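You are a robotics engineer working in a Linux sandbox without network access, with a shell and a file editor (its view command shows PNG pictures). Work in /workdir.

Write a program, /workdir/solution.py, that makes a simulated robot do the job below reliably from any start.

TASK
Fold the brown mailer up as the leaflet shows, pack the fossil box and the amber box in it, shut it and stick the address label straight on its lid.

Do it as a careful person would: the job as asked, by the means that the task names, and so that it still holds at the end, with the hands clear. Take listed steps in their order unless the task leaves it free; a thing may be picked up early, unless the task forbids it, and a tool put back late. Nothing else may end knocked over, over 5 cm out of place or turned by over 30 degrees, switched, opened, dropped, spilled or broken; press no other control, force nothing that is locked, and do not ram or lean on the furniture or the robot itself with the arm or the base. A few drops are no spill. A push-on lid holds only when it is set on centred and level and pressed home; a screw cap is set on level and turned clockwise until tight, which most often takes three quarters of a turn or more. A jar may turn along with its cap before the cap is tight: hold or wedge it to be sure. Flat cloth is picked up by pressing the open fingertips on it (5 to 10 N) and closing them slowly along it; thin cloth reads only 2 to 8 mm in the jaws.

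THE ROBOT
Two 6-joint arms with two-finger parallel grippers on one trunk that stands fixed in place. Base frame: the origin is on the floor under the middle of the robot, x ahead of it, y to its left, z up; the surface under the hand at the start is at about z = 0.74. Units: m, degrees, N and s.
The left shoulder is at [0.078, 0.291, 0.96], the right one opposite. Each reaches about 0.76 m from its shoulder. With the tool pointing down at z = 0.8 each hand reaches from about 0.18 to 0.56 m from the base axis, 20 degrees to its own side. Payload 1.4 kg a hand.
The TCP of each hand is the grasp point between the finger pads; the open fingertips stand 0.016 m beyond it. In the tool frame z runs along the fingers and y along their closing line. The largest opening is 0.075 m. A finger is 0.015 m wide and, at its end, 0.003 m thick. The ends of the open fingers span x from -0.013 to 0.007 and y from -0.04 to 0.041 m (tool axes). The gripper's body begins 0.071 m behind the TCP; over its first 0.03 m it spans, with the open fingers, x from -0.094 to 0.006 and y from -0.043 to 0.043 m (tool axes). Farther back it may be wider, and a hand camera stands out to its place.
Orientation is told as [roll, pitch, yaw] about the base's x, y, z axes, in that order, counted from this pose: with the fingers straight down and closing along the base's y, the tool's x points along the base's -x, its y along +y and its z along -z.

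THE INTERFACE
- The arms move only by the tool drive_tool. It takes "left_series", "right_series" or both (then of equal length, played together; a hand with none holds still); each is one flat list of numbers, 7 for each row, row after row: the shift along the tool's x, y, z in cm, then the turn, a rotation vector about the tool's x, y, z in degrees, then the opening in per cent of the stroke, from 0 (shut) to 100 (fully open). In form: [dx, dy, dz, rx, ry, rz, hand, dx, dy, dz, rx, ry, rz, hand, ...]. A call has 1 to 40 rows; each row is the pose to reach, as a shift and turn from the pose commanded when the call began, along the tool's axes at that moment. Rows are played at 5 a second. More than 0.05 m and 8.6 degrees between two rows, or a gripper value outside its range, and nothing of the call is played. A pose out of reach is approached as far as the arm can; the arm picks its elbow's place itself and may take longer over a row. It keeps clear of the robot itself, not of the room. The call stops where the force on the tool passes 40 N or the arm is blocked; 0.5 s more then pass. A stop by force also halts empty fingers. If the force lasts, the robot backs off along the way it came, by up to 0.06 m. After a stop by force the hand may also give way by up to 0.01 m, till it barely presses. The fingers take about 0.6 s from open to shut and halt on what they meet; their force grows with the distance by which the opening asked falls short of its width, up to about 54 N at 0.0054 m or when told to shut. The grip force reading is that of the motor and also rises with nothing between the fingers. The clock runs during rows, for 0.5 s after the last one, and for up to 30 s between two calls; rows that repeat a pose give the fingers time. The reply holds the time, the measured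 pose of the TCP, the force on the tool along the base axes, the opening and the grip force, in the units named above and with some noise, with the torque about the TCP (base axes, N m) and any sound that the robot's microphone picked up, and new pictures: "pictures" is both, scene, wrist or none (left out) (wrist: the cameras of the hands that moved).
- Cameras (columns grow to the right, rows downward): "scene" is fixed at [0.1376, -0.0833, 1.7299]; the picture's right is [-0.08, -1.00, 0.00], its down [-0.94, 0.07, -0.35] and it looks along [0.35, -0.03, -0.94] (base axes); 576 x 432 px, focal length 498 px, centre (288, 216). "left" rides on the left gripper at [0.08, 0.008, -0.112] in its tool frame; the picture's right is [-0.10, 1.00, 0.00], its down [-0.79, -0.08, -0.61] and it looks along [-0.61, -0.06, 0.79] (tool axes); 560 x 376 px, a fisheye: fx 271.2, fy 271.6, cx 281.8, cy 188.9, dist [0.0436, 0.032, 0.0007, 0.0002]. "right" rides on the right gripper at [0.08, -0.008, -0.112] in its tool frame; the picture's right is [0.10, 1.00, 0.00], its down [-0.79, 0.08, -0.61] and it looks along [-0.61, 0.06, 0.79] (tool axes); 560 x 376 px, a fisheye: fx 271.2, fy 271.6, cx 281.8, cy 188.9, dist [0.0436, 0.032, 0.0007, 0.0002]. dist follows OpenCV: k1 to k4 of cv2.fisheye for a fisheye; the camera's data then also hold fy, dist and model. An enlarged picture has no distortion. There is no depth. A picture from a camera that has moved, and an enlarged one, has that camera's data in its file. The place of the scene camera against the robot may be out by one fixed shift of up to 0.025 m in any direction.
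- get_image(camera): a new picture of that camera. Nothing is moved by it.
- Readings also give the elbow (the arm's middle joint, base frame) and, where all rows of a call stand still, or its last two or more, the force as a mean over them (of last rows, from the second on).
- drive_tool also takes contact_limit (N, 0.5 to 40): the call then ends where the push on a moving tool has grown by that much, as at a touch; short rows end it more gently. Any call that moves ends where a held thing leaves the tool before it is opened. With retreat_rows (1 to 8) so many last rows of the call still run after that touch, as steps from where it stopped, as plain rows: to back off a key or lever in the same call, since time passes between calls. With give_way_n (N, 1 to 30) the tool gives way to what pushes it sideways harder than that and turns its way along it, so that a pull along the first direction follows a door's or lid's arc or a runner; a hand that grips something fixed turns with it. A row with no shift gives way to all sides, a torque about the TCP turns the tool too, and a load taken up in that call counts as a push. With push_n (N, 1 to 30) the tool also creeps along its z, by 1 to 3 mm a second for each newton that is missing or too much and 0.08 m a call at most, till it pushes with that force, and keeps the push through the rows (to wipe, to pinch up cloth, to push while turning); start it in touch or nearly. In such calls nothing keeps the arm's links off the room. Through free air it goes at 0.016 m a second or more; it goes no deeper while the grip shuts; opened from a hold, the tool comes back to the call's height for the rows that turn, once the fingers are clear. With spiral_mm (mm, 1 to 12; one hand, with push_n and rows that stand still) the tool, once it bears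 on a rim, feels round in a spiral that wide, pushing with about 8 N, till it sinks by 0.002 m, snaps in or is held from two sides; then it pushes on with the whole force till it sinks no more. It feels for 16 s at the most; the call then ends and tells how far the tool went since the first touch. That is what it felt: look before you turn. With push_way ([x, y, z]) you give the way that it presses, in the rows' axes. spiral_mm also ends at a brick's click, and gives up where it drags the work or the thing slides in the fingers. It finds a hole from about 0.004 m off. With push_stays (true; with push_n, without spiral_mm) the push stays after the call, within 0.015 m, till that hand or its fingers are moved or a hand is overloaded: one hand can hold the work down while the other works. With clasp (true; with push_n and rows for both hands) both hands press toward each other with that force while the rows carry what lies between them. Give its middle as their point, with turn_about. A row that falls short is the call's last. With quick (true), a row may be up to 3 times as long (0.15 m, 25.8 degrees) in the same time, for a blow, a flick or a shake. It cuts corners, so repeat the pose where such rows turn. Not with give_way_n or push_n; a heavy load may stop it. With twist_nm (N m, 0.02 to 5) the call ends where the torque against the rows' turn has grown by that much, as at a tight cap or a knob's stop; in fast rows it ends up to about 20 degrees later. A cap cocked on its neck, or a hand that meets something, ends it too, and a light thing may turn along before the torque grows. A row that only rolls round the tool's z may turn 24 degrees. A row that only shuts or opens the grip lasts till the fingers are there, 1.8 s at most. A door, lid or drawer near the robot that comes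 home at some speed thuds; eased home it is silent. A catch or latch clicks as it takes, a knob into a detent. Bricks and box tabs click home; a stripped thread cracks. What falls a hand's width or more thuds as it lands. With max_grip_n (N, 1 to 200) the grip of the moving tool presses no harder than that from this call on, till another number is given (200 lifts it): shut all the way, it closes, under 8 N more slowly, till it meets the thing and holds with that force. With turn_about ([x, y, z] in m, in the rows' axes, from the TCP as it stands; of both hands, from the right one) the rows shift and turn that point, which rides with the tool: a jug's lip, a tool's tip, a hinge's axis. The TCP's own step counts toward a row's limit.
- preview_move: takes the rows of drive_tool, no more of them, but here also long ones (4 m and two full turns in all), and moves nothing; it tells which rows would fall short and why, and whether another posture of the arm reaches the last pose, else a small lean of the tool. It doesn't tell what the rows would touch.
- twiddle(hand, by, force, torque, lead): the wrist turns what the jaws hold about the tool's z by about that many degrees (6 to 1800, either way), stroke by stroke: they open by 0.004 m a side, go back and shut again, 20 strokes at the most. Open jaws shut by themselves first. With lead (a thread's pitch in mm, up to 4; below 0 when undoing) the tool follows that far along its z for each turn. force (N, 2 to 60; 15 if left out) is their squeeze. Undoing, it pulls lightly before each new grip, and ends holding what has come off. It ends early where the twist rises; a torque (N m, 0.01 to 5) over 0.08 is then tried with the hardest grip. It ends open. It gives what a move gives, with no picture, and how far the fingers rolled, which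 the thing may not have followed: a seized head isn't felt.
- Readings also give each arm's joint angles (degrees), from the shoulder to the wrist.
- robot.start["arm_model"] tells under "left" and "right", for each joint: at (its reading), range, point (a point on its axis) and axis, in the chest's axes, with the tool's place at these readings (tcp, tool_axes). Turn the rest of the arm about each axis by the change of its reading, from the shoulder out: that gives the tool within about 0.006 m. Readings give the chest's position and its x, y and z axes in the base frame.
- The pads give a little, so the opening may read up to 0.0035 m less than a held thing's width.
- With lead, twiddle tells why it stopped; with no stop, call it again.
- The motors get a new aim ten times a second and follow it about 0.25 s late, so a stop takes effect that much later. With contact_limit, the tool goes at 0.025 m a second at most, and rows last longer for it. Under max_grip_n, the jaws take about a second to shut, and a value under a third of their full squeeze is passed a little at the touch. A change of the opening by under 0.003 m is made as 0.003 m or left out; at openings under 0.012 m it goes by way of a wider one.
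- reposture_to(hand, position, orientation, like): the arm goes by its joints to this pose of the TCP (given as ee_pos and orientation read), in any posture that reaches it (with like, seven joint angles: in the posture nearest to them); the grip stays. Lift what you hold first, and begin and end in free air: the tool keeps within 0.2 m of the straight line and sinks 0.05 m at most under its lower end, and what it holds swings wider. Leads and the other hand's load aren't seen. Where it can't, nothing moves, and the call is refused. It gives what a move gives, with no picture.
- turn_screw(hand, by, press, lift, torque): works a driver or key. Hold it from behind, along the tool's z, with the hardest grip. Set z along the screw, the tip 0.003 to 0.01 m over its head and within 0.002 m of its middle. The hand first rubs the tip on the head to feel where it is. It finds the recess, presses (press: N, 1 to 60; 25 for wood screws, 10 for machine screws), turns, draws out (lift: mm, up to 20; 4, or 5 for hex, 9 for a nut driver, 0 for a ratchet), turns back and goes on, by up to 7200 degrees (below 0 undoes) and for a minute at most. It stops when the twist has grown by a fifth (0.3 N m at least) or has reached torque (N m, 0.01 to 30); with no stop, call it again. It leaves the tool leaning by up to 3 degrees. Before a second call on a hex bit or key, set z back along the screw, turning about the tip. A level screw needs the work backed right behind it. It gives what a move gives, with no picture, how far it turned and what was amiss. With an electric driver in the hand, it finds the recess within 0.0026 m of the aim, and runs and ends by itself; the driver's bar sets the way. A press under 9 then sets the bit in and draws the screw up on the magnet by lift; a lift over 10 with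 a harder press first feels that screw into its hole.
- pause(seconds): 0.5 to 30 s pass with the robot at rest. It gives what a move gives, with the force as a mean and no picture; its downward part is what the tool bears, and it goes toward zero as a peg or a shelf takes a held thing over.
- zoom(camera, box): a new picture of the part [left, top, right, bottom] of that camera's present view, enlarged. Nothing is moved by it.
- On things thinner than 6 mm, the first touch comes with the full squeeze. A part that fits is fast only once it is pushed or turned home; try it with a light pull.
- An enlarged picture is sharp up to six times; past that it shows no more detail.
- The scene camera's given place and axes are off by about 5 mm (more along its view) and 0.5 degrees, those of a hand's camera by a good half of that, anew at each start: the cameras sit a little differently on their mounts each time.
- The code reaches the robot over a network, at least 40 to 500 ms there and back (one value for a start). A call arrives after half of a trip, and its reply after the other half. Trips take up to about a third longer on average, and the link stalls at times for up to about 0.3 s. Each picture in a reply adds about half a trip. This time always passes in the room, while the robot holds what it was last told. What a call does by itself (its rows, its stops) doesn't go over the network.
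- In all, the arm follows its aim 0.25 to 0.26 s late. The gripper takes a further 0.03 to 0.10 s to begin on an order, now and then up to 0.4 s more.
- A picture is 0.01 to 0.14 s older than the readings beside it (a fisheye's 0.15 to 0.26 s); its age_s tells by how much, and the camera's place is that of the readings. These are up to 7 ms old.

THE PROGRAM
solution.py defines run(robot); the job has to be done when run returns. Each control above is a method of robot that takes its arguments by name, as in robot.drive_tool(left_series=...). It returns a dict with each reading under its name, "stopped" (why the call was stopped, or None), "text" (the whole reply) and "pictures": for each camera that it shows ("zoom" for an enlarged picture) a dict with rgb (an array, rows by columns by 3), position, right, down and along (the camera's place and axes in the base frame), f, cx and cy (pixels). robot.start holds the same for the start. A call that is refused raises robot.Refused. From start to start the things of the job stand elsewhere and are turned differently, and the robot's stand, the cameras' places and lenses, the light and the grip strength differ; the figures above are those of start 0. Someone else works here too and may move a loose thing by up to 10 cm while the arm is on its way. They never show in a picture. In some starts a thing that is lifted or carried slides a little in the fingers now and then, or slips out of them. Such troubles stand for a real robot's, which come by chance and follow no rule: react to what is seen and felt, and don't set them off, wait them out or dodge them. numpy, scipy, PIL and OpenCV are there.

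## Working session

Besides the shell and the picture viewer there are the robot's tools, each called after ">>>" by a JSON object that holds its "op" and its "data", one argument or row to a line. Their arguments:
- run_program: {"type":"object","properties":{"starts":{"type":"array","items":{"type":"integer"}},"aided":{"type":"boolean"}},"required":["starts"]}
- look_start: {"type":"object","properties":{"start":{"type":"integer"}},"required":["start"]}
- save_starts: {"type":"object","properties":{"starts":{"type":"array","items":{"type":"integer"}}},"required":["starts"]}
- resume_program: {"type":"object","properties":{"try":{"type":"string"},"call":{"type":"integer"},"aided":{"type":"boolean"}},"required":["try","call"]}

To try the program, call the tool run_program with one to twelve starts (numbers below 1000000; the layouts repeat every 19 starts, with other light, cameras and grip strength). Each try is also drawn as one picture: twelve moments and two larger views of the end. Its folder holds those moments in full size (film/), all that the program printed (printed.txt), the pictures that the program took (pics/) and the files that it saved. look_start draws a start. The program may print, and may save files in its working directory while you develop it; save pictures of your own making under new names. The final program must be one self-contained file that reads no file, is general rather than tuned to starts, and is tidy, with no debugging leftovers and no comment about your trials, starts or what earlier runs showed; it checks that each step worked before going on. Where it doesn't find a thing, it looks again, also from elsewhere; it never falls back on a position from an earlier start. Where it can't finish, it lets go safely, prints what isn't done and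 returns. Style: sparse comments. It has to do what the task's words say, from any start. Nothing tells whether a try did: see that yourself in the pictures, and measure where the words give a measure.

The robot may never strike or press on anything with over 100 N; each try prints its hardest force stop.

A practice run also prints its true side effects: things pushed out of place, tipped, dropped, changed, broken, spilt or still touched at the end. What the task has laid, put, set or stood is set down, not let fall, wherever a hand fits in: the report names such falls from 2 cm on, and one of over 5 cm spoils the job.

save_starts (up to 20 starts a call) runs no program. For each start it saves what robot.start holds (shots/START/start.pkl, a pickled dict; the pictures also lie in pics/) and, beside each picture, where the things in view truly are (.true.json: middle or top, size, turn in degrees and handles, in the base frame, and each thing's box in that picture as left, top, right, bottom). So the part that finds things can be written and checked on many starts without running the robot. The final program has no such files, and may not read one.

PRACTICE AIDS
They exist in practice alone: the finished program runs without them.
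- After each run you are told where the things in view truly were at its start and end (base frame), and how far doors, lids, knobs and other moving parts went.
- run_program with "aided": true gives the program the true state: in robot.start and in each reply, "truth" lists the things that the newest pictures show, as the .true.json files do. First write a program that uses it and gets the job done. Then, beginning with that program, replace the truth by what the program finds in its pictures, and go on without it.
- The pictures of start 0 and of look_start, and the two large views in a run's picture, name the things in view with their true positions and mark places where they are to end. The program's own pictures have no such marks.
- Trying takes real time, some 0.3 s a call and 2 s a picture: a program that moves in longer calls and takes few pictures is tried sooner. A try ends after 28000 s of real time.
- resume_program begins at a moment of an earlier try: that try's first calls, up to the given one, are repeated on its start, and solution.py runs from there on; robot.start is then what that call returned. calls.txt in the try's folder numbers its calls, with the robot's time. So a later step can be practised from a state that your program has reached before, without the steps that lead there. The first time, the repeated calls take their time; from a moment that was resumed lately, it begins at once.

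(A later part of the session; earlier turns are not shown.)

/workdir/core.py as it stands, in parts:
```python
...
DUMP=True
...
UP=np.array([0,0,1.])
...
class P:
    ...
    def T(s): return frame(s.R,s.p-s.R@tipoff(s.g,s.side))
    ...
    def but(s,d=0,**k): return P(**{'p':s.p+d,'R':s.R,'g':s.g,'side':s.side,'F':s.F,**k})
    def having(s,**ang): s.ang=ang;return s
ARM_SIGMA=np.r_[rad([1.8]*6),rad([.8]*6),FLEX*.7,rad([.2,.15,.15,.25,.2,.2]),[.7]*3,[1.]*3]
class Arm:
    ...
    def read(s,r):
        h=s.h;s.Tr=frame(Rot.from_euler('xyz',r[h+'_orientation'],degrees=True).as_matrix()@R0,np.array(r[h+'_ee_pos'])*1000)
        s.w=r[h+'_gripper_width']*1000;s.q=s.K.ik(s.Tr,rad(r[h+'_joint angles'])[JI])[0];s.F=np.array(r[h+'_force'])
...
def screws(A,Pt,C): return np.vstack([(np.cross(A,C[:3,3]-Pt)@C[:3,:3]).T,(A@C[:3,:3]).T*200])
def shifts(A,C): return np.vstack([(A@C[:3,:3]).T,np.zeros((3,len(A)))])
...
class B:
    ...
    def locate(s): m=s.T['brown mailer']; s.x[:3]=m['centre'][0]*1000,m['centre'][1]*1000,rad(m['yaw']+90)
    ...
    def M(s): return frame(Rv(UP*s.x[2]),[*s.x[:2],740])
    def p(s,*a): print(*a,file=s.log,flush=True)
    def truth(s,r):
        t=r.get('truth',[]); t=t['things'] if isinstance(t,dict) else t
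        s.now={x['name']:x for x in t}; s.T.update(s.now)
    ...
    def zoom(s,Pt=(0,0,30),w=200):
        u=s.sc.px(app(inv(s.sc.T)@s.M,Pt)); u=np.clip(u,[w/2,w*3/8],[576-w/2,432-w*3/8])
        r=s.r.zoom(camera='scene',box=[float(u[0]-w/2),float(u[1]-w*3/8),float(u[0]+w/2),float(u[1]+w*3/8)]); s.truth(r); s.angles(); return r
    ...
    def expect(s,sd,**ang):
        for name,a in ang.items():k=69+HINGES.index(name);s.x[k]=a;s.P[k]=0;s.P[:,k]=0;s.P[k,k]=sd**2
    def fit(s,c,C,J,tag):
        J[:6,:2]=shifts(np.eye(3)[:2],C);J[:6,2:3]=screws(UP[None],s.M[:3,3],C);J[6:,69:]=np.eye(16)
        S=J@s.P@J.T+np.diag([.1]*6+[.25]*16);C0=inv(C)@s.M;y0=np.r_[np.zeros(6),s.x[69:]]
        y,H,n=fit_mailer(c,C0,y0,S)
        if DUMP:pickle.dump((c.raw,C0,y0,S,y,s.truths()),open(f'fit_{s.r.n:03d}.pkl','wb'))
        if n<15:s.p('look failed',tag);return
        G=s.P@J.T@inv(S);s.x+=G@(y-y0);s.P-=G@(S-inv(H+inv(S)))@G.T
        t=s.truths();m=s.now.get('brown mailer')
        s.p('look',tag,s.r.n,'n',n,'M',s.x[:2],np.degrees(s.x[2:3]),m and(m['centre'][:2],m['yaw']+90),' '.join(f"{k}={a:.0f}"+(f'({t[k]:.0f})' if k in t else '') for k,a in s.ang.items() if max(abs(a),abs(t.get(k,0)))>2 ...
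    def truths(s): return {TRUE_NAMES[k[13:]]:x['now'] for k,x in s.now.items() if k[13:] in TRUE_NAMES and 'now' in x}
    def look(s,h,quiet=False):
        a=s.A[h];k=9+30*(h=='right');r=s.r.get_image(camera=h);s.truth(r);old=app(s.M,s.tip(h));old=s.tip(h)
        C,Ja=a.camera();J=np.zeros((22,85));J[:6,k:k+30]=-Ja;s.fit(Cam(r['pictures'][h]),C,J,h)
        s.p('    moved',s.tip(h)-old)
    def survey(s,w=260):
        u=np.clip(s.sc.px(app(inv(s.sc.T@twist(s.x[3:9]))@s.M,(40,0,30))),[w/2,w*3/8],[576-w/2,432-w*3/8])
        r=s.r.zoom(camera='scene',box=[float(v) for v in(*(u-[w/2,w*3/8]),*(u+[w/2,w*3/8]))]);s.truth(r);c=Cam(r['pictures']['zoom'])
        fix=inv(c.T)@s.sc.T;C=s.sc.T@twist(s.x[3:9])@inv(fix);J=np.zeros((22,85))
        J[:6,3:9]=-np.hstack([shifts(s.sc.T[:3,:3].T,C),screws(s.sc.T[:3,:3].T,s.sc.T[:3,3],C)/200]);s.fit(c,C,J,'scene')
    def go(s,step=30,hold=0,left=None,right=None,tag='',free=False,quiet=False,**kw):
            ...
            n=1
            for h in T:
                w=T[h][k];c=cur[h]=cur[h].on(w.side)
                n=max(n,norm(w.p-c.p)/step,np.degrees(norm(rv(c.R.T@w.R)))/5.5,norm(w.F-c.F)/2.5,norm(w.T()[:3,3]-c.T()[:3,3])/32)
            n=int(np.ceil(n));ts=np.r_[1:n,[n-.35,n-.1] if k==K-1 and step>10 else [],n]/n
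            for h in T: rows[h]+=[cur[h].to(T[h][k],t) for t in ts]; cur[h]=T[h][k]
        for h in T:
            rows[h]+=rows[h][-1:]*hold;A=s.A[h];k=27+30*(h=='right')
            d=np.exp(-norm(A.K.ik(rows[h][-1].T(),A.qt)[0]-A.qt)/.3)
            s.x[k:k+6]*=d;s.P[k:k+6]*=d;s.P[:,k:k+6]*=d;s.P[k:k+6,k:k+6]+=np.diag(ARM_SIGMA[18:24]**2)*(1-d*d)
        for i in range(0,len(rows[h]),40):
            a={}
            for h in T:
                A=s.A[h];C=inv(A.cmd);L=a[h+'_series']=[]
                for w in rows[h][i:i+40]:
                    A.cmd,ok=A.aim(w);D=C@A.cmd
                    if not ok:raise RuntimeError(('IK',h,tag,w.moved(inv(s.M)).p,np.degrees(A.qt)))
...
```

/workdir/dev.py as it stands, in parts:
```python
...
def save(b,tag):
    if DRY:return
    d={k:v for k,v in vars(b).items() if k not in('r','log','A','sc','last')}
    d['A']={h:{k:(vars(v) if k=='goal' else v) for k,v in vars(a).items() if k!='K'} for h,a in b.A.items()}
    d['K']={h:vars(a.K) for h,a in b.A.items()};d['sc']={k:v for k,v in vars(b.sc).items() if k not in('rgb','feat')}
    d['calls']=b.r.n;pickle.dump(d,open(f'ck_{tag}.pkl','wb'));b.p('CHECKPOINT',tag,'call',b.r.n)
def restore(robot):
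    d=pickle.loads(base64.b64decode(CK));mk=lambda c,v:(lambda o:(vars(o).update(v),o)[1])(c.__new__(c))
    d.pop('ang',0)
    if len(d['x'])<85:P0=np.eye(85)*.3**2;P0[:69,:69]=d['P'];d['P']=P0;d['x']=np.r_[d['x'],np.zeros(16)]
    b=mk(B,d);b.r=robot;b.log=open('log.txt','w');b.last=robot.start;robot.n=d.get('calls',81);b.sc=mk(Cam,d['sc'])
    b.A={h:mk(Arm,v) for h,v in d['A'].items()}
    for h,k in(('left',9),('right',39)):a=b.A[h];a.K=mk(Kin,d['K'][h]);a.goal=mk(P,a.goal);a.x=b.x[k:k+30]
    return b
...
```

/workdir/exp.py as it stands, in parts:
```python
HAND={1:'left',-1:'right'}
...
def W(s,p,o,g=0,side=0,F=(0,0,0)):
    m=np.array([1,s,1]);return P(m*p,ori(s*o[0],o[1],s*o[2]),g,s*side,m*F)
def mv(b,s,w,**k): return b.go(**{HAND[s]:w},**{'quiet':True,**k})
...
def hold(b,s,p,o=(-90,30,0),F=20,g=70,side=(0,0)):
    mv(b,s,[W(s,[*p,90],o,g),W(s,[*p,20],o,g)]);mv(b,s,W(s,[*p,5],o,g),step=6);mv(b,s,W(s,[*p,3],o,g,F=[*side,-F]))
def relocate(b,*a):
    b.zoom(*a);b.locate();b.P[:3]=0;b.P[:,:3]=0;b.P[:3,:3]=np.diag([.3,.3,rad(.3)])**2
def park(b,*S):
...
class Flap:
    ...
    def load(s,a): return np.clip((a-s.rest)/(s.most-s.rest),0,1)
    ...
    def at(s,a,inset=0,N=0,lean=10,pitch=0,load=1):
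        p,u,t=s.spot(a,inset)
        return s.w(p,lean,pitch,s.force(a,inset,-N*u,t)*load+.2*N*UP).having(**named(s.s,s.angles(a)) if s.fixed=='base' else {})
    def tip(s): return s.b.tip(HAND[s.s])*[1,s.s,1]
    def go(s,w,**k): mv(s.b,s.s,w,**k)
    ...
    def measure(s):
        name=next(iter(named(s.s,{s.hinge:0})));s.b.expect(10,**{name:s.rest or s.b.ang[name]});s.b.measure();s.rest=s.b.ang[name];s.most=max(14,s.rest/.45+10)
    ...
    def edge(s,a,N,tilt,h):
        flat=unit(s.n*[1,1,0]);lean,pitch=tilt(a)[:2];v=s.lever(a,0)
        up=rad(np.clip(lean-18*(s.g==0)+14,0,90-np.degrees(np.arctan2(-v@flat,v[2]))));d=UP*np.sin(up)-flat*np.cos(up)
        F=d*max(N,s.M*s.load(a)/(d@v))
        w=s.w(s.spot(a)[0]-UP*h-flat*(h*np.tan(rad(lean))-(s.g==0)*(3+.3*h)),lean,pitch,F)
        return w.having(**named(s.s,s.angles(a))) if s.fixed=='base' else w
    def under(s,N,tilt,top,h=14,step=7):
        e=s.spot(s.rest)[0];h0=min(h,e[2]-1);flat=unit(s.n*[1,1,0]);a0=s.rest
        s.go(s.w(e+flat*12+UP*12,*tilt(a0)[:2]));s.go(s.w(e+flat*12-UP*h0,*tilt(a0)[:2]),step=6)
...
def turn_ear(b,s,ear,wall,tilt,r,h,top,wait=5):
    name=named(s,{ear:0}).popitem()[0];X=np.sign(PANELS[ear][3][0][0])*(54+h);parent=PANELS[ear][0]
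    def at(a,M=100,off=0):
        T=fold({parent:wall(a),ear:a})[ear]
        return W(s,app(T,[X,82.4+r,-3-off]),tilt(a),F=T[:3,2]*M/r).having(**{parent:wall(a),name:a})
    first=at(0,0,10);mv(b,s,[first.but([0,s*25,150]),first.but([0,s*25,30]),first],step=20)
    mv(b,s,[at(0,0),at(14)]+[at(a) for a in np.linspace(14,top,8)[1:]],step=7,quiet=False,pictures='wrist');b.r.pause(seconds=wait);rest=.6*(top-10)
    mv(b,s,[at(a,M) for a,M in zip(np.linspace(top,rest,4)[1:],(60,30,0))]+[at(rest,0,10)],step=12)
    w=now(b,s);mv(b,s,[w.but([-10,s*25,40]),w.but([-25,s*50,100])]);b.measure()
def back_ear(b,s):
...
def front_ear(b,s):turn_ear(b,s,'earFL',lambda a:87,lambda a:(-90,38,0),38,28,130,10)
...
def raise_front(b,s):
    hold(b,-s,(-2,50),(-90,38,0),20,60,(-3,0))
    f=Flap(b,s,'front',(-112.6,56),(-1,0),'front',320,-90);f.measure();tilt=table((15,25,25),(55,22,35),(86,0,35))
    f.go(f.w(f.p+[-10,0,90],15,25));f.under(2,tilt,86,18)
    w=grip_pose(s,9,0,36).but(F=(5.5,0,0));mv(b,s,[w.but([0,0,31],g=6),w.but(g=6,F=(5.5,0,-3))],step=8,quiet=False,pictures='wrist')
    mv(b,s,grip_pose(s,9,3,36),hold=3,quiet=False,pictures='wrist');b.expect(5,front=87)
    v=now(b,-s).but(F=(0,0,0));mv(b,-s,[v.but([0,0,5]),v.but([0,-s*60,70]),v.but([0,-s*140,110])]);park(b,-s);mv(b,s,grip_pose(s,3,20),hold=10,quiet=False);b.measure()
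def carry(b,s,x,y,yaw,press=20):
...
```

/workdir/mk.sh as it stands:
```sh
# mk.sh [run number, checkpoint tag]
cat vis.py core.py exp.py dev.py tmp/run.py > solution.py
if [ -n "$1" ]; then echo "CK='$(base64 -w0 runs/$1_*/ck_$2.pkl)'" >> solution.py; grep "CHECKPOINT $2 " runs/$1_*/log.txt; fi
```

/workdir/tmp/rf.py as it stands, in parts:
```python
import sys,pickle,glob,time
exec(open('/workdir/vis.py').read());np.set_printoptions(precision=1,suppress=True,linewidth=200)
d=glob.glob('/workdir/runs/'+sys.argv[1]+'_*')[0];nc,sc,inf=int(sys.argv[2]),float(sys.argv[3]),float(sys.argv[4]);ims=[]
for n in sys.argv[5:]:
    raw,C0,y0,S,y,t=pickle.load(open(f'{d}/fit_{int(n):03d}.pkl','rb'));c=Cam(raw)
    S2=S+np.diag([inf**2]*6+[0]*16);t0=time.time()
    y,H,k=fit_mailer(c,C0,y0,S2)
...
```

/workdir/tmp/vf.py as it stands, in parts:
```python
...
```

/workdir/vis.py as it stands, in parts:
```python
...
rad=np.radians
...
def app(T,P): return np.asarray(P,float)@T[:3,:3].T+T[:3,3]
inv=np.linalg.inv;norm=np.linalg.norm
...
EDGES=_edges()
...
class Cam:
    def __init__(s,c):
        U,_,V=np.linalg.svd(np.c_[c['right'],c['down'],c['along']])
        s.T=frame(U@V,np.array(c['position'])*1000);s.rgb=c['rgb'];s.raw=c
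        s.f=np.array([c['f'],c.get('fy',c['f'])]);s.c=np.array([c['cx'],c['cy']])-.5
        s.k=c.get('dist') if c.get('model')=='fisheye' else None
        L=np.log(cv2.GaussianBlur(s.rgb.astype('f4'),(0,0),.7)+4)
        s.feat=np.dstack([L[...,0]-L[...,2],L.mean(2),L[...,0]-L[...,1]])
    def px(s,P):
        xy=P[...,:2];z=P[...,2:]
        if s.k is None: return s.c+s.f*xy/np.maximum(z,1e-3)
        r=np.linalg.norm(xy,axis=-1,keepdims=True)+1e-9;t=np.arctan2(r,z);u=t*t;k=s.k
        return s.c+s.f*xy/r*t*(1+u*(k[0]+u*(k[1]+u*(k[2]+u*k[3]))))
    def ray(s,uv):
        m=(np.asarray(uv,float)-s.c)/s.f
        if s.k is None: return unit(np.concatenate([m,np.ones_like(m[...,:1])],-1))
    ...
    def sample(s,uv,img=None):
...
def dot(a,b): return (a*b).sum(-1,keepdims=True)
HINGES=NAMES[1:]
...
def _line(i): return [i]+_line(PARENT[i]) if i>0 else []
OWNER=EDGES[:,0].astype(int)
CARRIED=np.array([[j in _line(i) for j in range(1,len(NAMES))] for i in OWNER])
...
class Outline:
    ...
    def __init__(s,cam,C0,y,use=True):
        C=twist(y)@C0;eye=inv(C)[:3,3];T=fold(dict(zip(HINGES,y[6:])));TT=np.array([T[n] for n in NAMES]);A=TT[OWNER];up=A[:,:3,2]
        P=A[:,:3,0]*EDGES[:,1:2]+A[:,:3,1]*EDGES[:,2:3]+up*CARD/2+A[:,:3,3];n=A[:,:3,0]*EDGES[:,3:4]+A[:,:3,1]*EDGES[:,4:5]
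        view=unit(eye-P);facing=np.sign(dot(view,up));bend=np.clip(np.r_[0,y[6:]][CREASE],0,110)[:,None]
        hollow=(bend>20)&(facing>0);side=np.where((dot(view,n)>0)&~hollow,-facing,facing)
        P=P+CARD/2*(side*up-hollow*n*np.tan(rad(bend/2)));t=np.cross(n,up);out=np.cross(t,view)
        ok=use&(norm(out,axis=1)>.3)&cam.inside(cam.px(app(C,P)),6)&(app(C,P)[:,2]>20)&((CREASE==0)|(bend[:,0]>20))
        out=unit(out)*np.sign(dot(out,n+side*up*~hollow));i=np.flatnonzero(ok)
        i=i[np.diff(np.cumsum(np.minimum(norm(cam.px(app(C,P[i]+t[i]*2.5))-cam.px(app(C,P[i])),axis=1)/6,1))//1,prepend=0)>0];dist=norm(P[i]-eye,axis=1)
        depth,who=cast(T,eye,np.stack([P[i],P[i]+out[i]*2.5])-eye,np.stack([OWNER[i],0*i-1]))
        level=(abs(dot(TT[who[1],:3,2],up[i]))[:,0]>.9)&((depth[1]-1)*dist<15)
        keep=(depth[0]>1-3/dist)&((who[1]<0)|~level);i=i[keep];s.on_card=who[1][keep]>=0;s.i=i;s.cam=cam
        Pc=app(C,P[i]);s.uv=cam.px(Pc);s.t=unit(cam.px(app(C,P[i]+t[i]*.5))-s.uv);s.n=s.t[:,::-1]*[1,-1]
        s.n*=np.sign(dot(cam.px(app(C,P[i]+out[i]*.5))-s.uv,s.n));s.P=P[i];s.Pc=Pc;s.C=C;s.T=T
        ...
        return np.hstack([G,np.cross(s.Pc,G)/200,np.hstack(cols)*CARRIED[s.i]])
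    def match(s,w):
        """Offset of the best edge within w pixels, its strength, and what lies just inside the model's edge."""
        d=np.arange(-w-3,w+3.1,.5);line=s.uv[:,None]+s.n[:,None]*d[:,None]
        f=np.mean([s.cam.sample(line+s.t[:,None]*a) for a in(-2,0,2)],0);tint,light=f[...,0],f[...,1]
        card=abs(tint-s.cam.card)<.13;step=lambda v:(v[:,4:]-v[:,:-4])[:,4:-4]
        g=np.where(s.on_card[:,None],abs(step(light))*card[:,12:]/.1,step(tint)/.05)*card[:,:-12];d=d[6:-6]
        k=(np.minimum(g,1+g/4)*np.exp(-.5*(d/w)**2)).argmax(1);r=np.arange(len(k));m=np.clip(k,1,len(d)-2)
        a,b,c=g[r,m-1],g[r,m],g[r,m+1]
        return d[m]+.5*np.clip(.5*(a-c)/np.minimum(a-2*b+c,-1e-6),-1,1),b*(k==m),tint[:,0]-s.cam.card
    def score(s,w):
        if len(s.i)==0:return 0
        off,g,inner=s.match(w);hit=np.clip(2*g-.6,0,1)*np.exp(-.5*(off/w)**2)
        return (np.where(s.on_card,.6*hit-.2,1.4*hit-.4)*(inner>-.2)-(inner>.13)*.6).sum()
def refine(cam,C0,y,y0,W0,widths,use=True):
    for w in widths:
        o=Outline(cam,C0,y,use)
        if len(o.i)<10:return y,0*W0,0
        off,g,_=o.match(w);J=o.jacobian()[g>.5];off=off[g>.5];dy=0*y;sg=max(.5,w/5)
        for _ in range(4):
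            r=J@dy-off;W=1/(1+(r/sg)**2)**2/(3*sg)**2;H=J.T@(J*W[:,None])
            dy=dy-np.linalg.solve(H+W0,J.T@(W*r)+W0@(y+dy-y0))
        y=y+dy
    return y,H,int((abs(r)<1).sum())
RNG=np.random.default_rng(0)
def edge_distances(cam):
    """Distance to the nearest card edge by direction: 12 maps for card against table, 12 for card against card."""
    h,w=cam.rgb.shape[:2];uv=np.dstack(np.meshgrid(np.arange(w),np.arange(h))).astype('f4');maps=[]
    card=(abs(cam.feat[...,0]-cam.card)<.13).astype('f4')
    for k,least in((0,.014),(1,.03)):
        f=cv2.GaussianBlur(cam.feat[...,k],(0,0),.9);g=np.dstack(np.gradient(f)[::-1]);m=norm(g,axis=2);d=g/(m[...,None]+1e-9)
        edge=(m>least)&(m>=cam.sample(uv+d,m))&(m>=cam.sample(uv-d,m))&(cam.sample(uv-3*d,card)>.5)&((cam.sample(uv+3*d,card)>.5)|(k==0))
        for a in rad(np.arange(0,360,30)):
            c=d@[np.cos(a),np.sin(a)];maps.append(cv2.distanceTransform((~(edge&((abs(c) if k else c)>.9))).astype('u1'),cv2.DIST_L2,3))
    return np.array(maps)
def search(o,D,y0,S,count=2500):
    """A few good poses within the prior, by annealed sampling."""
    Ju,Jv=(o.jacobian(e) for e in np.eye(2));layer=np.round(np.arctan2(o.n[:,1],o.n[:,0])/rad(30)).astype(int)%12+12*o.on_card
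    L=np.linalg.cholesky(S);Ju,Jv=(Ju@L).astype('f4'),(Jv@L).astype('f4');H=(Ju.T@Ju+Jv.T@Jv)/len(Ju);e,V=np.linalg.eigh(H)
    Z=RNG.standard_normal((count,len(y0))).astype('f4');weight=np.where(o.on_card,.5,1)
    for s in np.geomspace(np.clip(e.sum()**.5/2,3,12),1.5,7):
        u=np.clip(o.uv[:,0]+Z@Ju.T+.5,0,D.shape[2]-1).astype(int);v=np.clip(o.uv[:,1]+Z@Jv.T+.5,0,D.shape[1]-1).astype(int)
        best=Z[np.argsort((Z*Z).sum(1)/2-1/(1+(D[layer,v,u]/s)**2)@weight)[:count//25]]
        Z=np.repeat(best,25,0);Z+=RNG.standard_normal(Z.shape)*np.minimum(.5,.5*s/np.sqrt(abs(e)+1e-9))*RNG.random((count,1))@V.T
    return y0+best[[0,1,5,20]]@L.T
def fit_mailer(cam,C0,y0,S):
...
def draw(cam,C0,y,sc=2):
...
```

View /workdir/tmp/a.png

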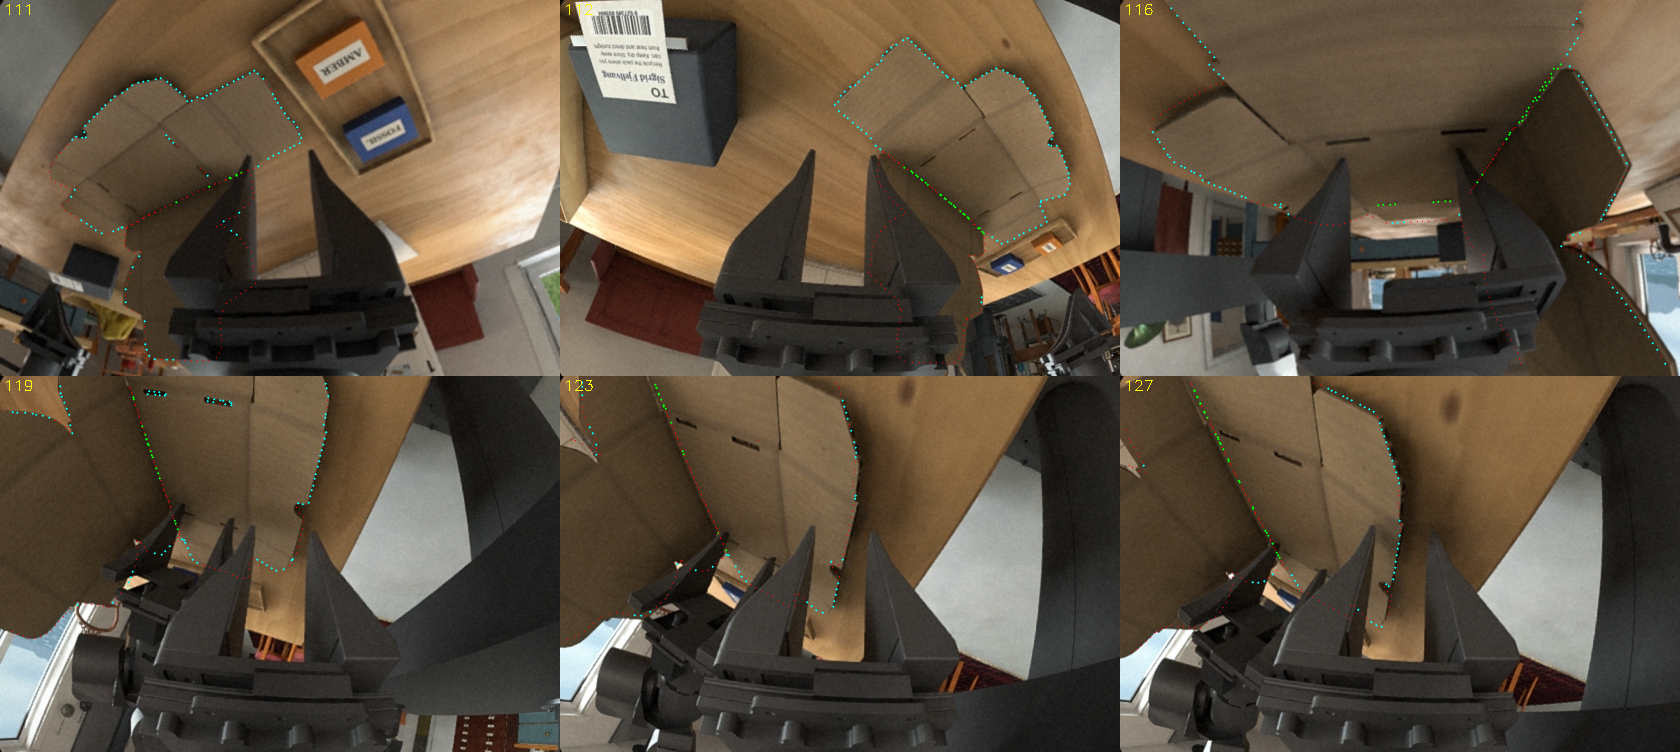

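```bash
cd /workdir && cat > tmp/ve.py <<'E'
import sys,pickle,glob,time
exec(open('/workdir/vis.py').read());np.set_printoptions(precision=2,suppress=True,linewidth=200)
d=glob.glob('/workdir/runs/'+sys.argv[1]+'_*')[0];rows=[]
for n in sys.argv[2:]:
    raw,C0,y0,S,y,t=pickle.load(open(f'{d}/fit_{int(n):03d}.pkl','rb'));c=Cam(raw)
    y,H,k=fit_mailer(c,C0,y0,S+np.diag([16]*6+[0]*16));D=edge_distances(c);print(c.card)
    im=c.rgb[:,:,::-1].copy();im[D[:12].min(0)==0]=(255,255,0);im[D[12:].min(0)==0]=(0,255,0)
    t=cv2.applyColorMap(np.clip(128+(c.feat[...,0]-c.card)*300,0,255).astype('u1'),cv2.COLORMAP_TURBO)
    rows.append(np.hstack([im,t,cv2.resize(draw(c,C0,y),im.shape[1::-1],interpolation=cv2.INTER_AREA)]))
cv2.imwrite('/workdir/tmp/a.png',np.vstack(rows))
E
python3 tmp/ve.py 045 123 116
```

```text
0.47729957
0.46658504
```

View /workdir/tmp/a.png

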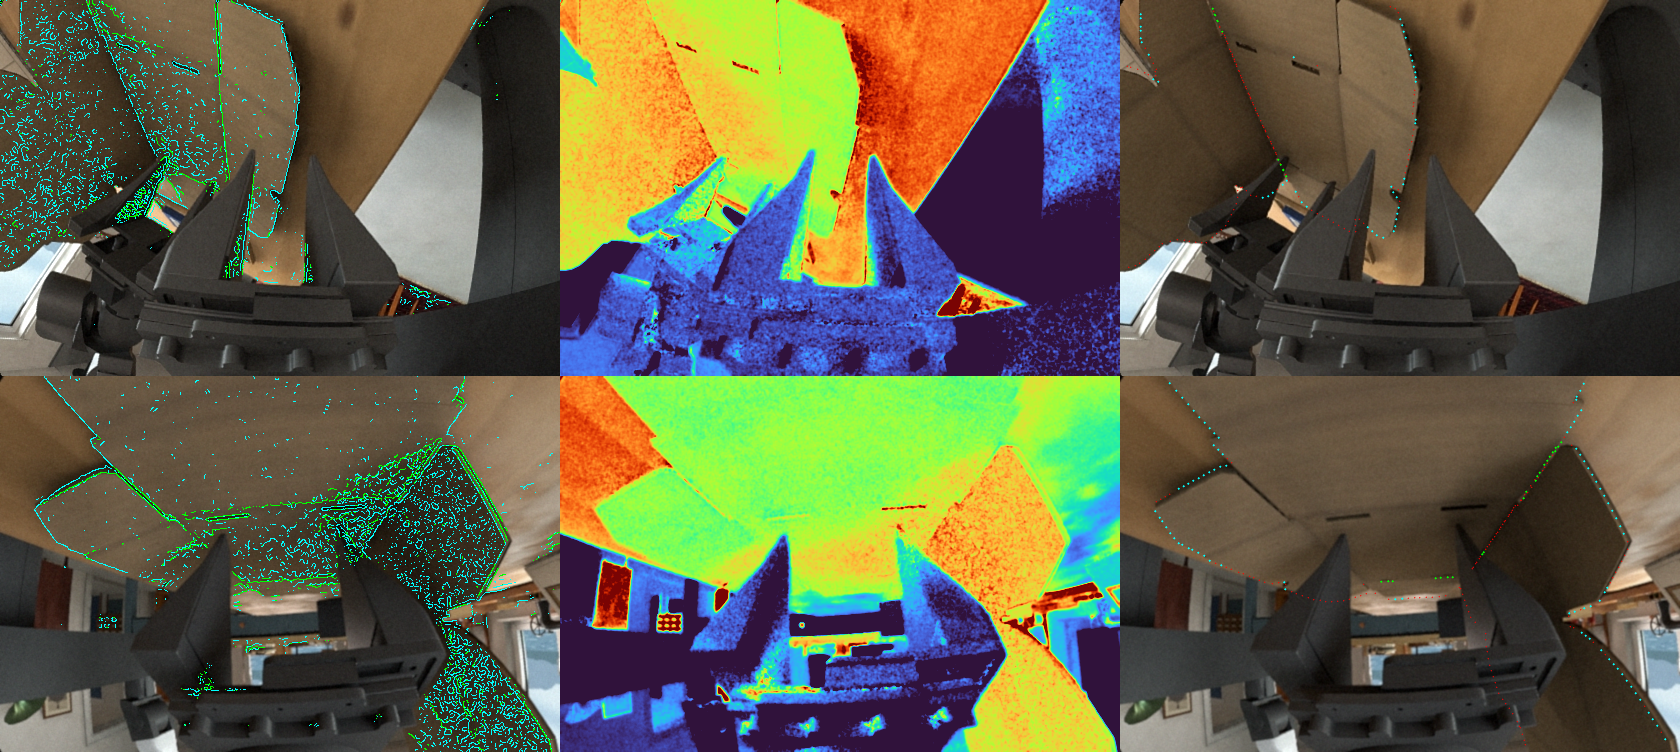

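```bash
cd /workdir && python3 - <<'E'
v=open('vis.py').read()
a=v.index("    def match(s,w):");b=v.index("def refine(")
v=v[:a]+'''    def match(s,w):
        """Offset of the best edge within w pixels, its strength, and whether the spot is in view."""
        d=np.arange(-w-3,w+3.1,.5);line=s.uv[:,None]+s.n[:,None]*d[:,None]
        f=np.mean([s.cam.sample(line+s.t[:,None]*a) for a in(-2,0,2)],0)
        g=s.cam.evidence(f[:,4:-8],f[:,8:-4],f[:,:-12],f[:,12:],s.on_card[:,None]);d=d[6:-6]
        k=(np.minimum(g,1+g/4)*np.exp(-.5*(d/w)**2)).argmax(1);r=np.arange(len(k));m=np.clip(k,1,len(d)-2)
        a,b,c=g[r,m-1],g[r,m],g[r,m+1]
        return d[m]+.5*np.clip(.5*(a-c)/np.minimum(a-2*b+c,-1e-6),-1,1),b*(k==m),f[:,0,0]>s.cam.card-.18
    def score(s,w):
        if len(s.i)==0:return 0
        off,g,seen=s.match(w);hit=np.clip(2*g-.6,0,1)*np.exp(-.5*(off/w)**2)
        return ((1.3*hit-.3)*np.where(s.on_card,.6,1)*seen).sum()
'''+v[b:]
a=v.index("def edge_distances(cam):");b=v.index("def search(")
v=v[:a]+'''def edge_distances(cam):
    """Distance to the nearest edge of card, for each of 12 directions."""
    h,w=cam.rgb.shape[:2];uv=np.dstack(np.meshgrid(np.arange(w),np.arange(h))).astype('f4');G=[]
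    N=np.array([[np.cos(a),np.sin(a)] for a in rad(np.arange(0,360,30))],'f4')
    for n in N[:6]:
        f=np.mean([cam.sample(uv+n[::-1]*np.float32([a,-a])) for a in(-2,0,2)],0);f=[cam.sample(uv+n*k,f) for k in(-1,1,-3,3)]
        G.append([cam.evidence(*f,False),cam.evidence(f[1],f[0],f[3],f[2],False)])
    G=np.concatenate(np.swapaxes(G,0,1));top=G.max(0)*.85
    return np.array([cv2.distanceTransform((~((g>.6)&(g>top)&(g>=cam.sample(uv+n,g))&(g>=cam.sample(uv-n,g)))).astype('u1'),cv2.DIST_L2,3) for g,n in zip(G,N)])
'''+v[b:]
v=v.replace("%12+12*o.on_card","%12")
v=v.replace("""        s.feat=np.dstack([L[...,0]-L[...,2],L.mean(2),L[...,0]-L[...,1]])
""","""        s.feat=np.dstack([L[...,0]-L[...,2],L.mean(2),L[...,0]-L[...,1]])
        s.grain=np.median(abs(s.feat[2:,:,0]-s.feat[:-2,:,0])*np.exp(s.feat[1:-1,:,1]))
    def evidence(s,a,b,inner,outer,on_card):
        \"\"\"How much the step from a to b looks like the card's edge.\"\"\"
        tint=b[...,0]-a[...,0];light=abs(b[...,1]-a[...,1]);noise=s.grain*np.exp(-np.maximum(a[...,1],b[...,1]))
        g=np.where(on_card,light/.1,np.maximum(tint-1.5*noise,0)/.05+light/.25)-noise/.1
        return g*(inner[...,0]>s.card-.16)*((outer[...,0]>s.card-.16)|(outer[...,1]>inner[...,1]+.3))
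""")
open('vis.py','w').write(v)
t=open('tmp/ve.py').read().replace(";im[D[12:].min(0)==0]=(0,255,0)","").replace("print(c.card)","print(c.card,c.grain,k,y[:6])")
open('tmp/ve.py','w').write(t)
E
time python3 tmp/ve.py 045 123 116 111
```

```text
0.47729957 1.0576367 102 [-1.63  3.41  1.73 -2.67 -0.25 -1.24]
0.46658504 1.0740011 118 [ 2.82  1.39  5.58  2.06 -1.63  0.25]
0.45254195 1.257143 120 [ 1.98  0.9   3.79  2.52 -1.98  2.8 ]
real	0m4.152s
user	0m4.948s
sys	0m0.498s
```

View /workdir/tmp/a.png

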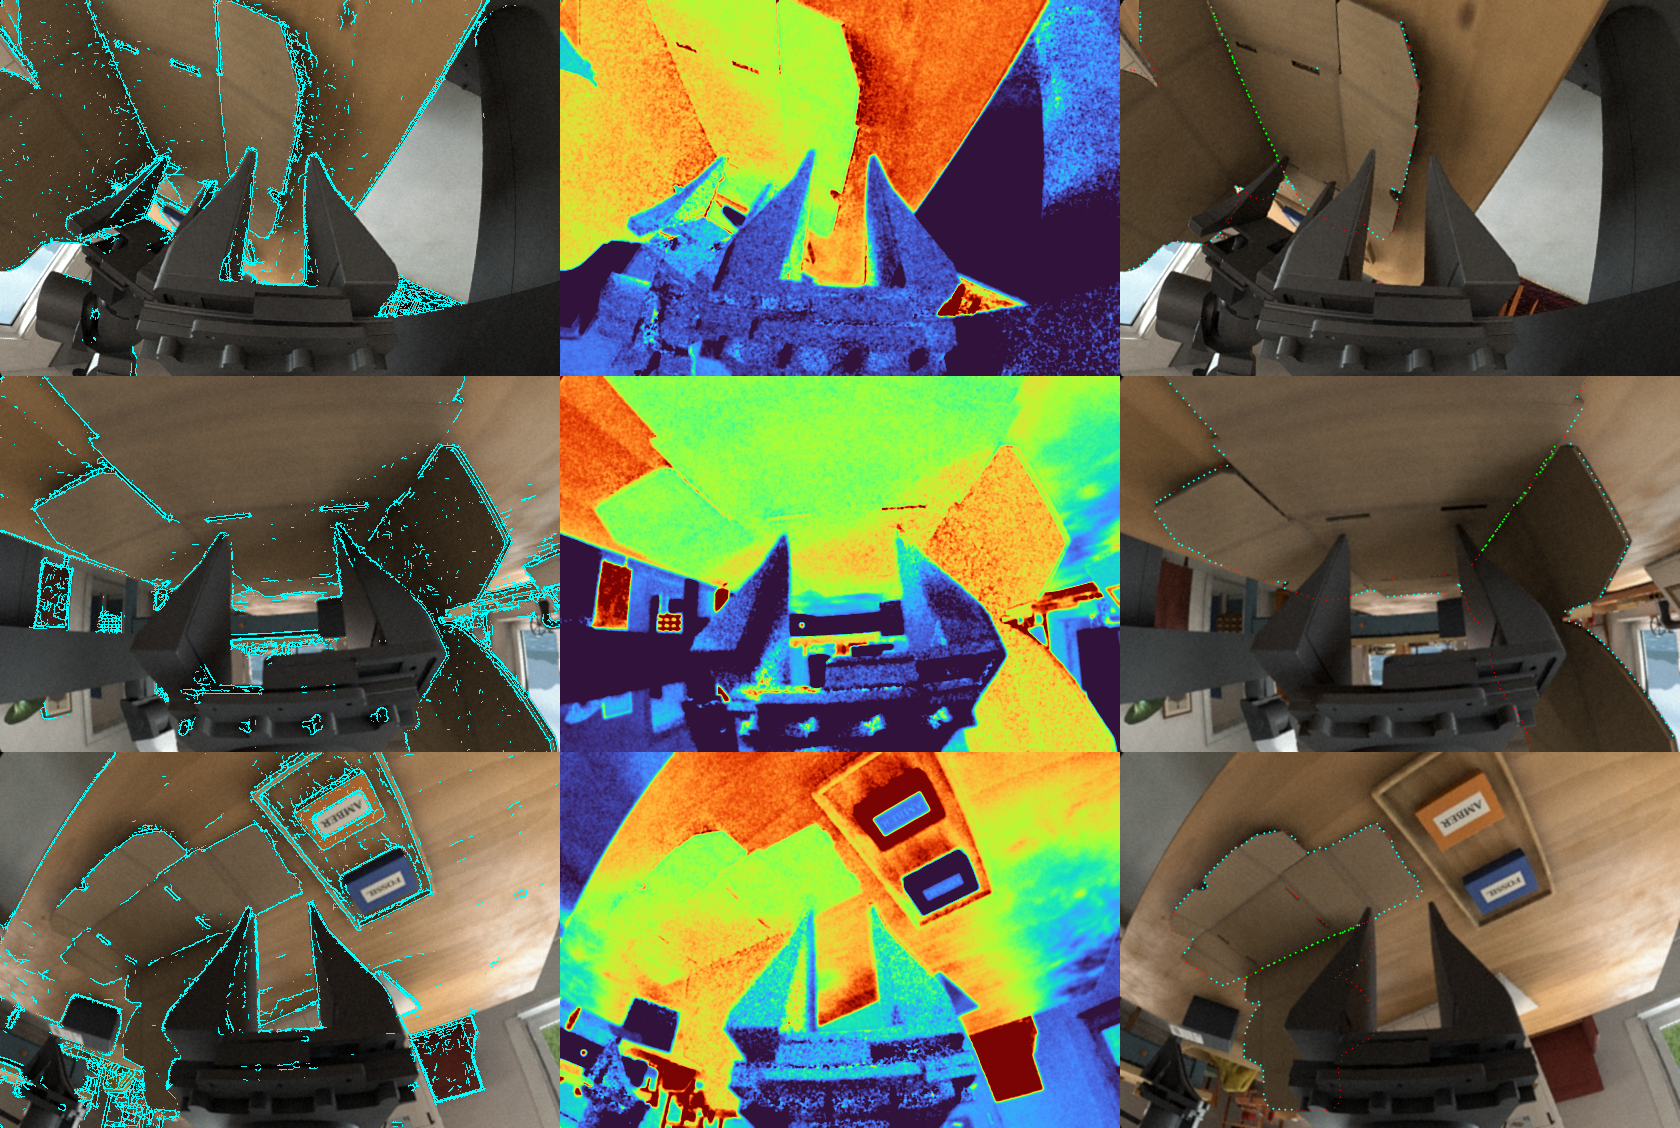

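```bash
cd /workdir && sed -i 's/\[inf\*\*2\]\*6+\[0\]\*16/[inf**2]*6+[2]*16/' tmp/rf.py && python3 tmp/rf.py 045 2 1.6 8 123 127 119 111
```

```text
123 131 sd [1.2 1.2 1.5 1.2 1.2 1. ] y [ 0.6  9.9  6.   2.3 -3.4  0.9] [15.2 75.7] tip shift [ 1.2 -9.5 -4.4] 0.6 114
127 111 sd [1.  1.1 1.3 1.  0.9 0.8] y [-1.   6.4  3.6 -1.2 -0.4  0.1] [14.7 75.2] tip shift [ 1.6 -6.6 -4.6] 0.57 105
119 135 sd [2.1 1.7 1.9 1.5 1.7 1.4] y [ 1.8  6.   3.8 -0.9 -1.8 -1. ] [14.9 75.1] tip shift [ 2.4 -6.3 -3.6] 0.58 127
111 116 sd [3.8 2.6 2.8 1.4 1.7 1.6] y [ 3.5  1.8  4.8  3.4 -2.9  2.3] [15.6 75.4] tip shift [-3.5  0.5  3.9] 0.57 102
```

View /workdir/tmp/a.png

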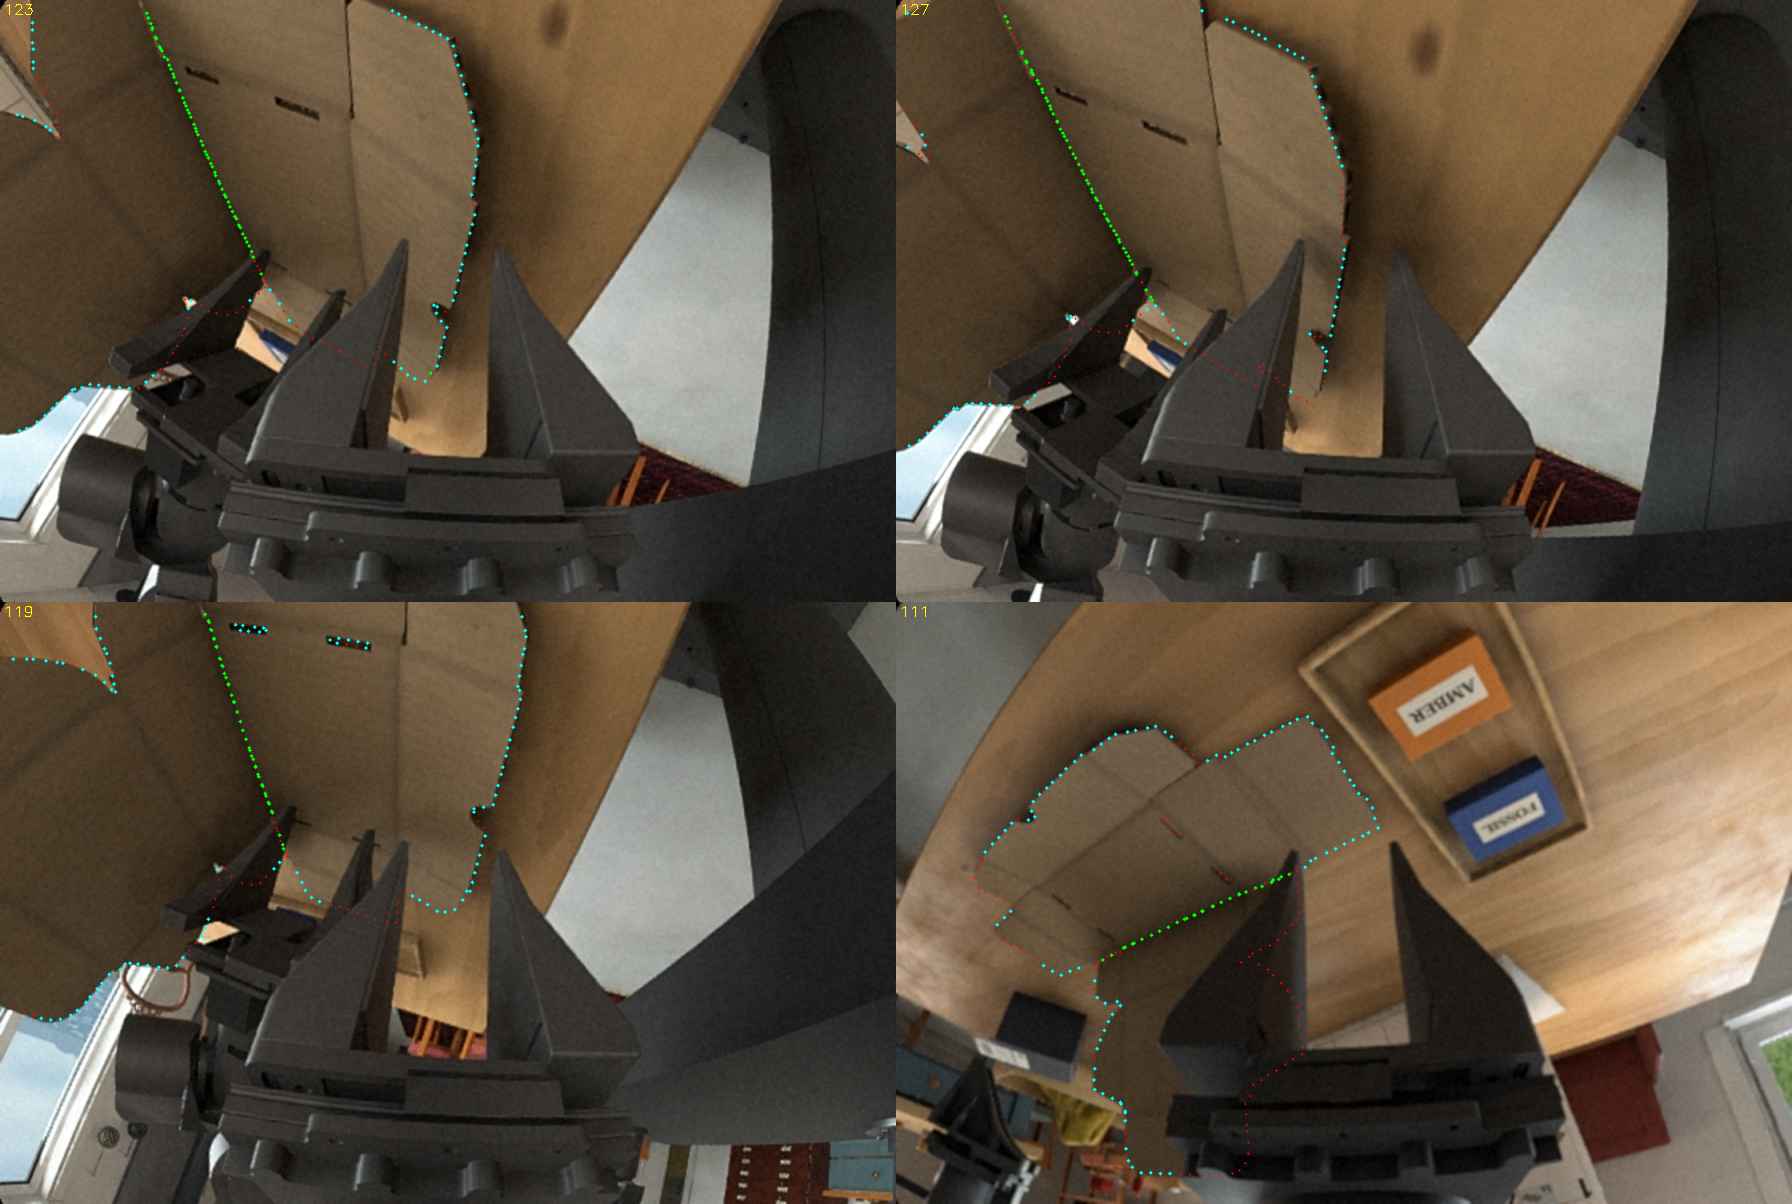

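```bash
cd /workdir && python3 - <<'E'
v=open('vis.py').read()
v=v.replace("OWNER=EDGES[:,0].astype(int)","OWNER=EDGES[:,0].astype(int);SLOT=(abs(EDGES[:,1])<45)&(abs(abs(EDGES[:,2])-78.7)<3)")
v=v.replace("side=np.where((dot(view,n)>0)&~hollow,-facing,facing)","side=np.where((dot(view,n)>0)&~hollow&~SLOT[:,None],-facing,facing)")
v=v.replace("((who[1]<0)|~level);i=i[keep];s.on_card=who[1][keep]>=0;","((who[1]<0)|~level|SLOT[i]);i=i[keep];s.on_card=(who[1][keep]>=0)|SLOT[i];s.weight=np.where(s.on_card&~SLOT[i],.6,1);")
v=v.replace("np.where(s.on_card,.6,1)*seen","s.weight*seen").replace(";weight=np.where(o.on_card,.5,1)","").replace("@weight)","@o.weight)")
open('vis.py','w').write(v)
c=open('core.py').read()
a=c.index("    def fit(s,c,C,J,tag):");b=c.index("        t=s.truths();m=")
c=c[:a]+'''    def fit(s,c,C,J,tag,loose):
        J[:6,:2]=shifts(np.eye(3)[:2],C);J[:6,2:3]=screws(UP[None],s.M[:3,3],C);J[6:,69:]=np.eye(16);s.P[69:,69:]+=np.eye(16)*.3
        spread=lambda:J@s.P@J.T+np.eye(22)*.25;S=spread()+np.diag([25]*6+[2]*16);C0=inv(C)@s.M;y0=np.r_[np.zeros(6),s.x[69:]]
        y,H,n=fit_mailer(c,C0,y0,S)
        if DUMP:pickle.dump((c.raw,C0,y0,S,y,s.truths()),open(f'fit_{s.r.n:03d}.pkl','wb'))
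        if n<15:s.p('look failed',tag);return
        pull=(H+inv(S))@(y-y0)
        for k in range(8):
            S=spread();dy=np.linalg.solve(H+inv(S),pull)
            if dy[:6]@inv(S[:6,:6])@dy[:6]<9:break
            s.P+=np.diag(loose**2)*1.6**k
        G=s.P@J.T@inv(S);s.x+=G@dy;s.P-=G@(S-inv(H+inv(S)))@G.T;tag+='!'*k
'''+c[b:]
c=c.replace("s.truth(r);old=app(s.M,s.tip(h));old=s.tip(h)","s.truth(r);a.read(r);old=s.tip(h);loose=np.zeros(85);loose[k:k+30]=ARM_SIGMA*np.repeat([.05,.1,.2,.7,.3],6)")
c=c.replace("C,J,h)\n","C,J,h,loose)\n").replace("s.fit(c,C,J,'scene')","s.fit(c,C,J,'scene',np.r_[1.5,1.5,rad(.7),np.zeros(82)])")
c=c.replace("rad([.2,.15,.15,.25,.2,.2])","rad([.3,.25,.25,.4,.35,.35])").replace("A.qt)/.3)","A.qt)/.6)")
open('core.py','w').write(c)
e=open('exp.py').read()
e=e.replace("""    mv(b,s,[W(s,[*p,90],o,g),W(s,[*p,20],o,g)]);mv""","""    mv(b,s,[W(s,[*p,90],o,g),W(s,[*p,40],o,g)]);b.look(HAND[s]);mv(b,s,W(s,[*p,20],o,g));mv""")
e=e.replace("f.go(f.w(f.p+[-10,0,90],15,25));f.under(2,tilt,86,18)","f.go(f.w(f.p+[-10,0,90],15,25));b.look(HAND[s]);f.go(f.w(f.p+[-10,0,50],25,25));b.look(HAND[s]);f.under(2,tilt,86,18)")
e=e.replace("b.zoom(*a);b.locate();b.P[:3]=0;b.P[:,:3]=0;b.P[:3,:3]=np.diag([.3,.3,rad(.3)])**2","b.P[:3,:3]+=np.diag([5,5,rad(3)])**2;b.survey()")
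e=e.replace("first=at(0,0,10);mv(b,s,[first.but([0,s*25,150]),first.but([0,s*25,30]),first],step=20)","first=at(0,0,10);mv(b,s,[first.but([0,s*25,150]),first.but([0,s*25,60])],step=20);b.look(HAND[s]);mv(b,s,[first.but([0,s*25,30]),first],step=20)")
e=e.replace("mv(b,s,[w.but([-10,s*25,40]),w.but([-25,s*50,100])]);b.measure()","mv(b,s,[w.but([-10,s*25,40]),w.but([-25,s*50,100])]);b.expect(12,**{name:rest});b.expect(4,**{parent:wall(top)});b.measure()")
open('exp.py','w').write(e)
E
cat > tmp/run.py <<'E'
def main(robot):
    b=restore(robot);s=-1
    b.expect(12,back=70,front=20);b.expect(2,**{k:0 for k in HINGES if k not in('back','front')});relocate(b)
    raise_front(b,-1);save(b,'f');carry(b,-1,365,-25,0);back_ear(b,1);front_ear(b,1);carry(b,-1,400,-30,0);save(b,'g')
E
bash mk.sh 043 e
```

```text
CHECKPOINT e call 109
```

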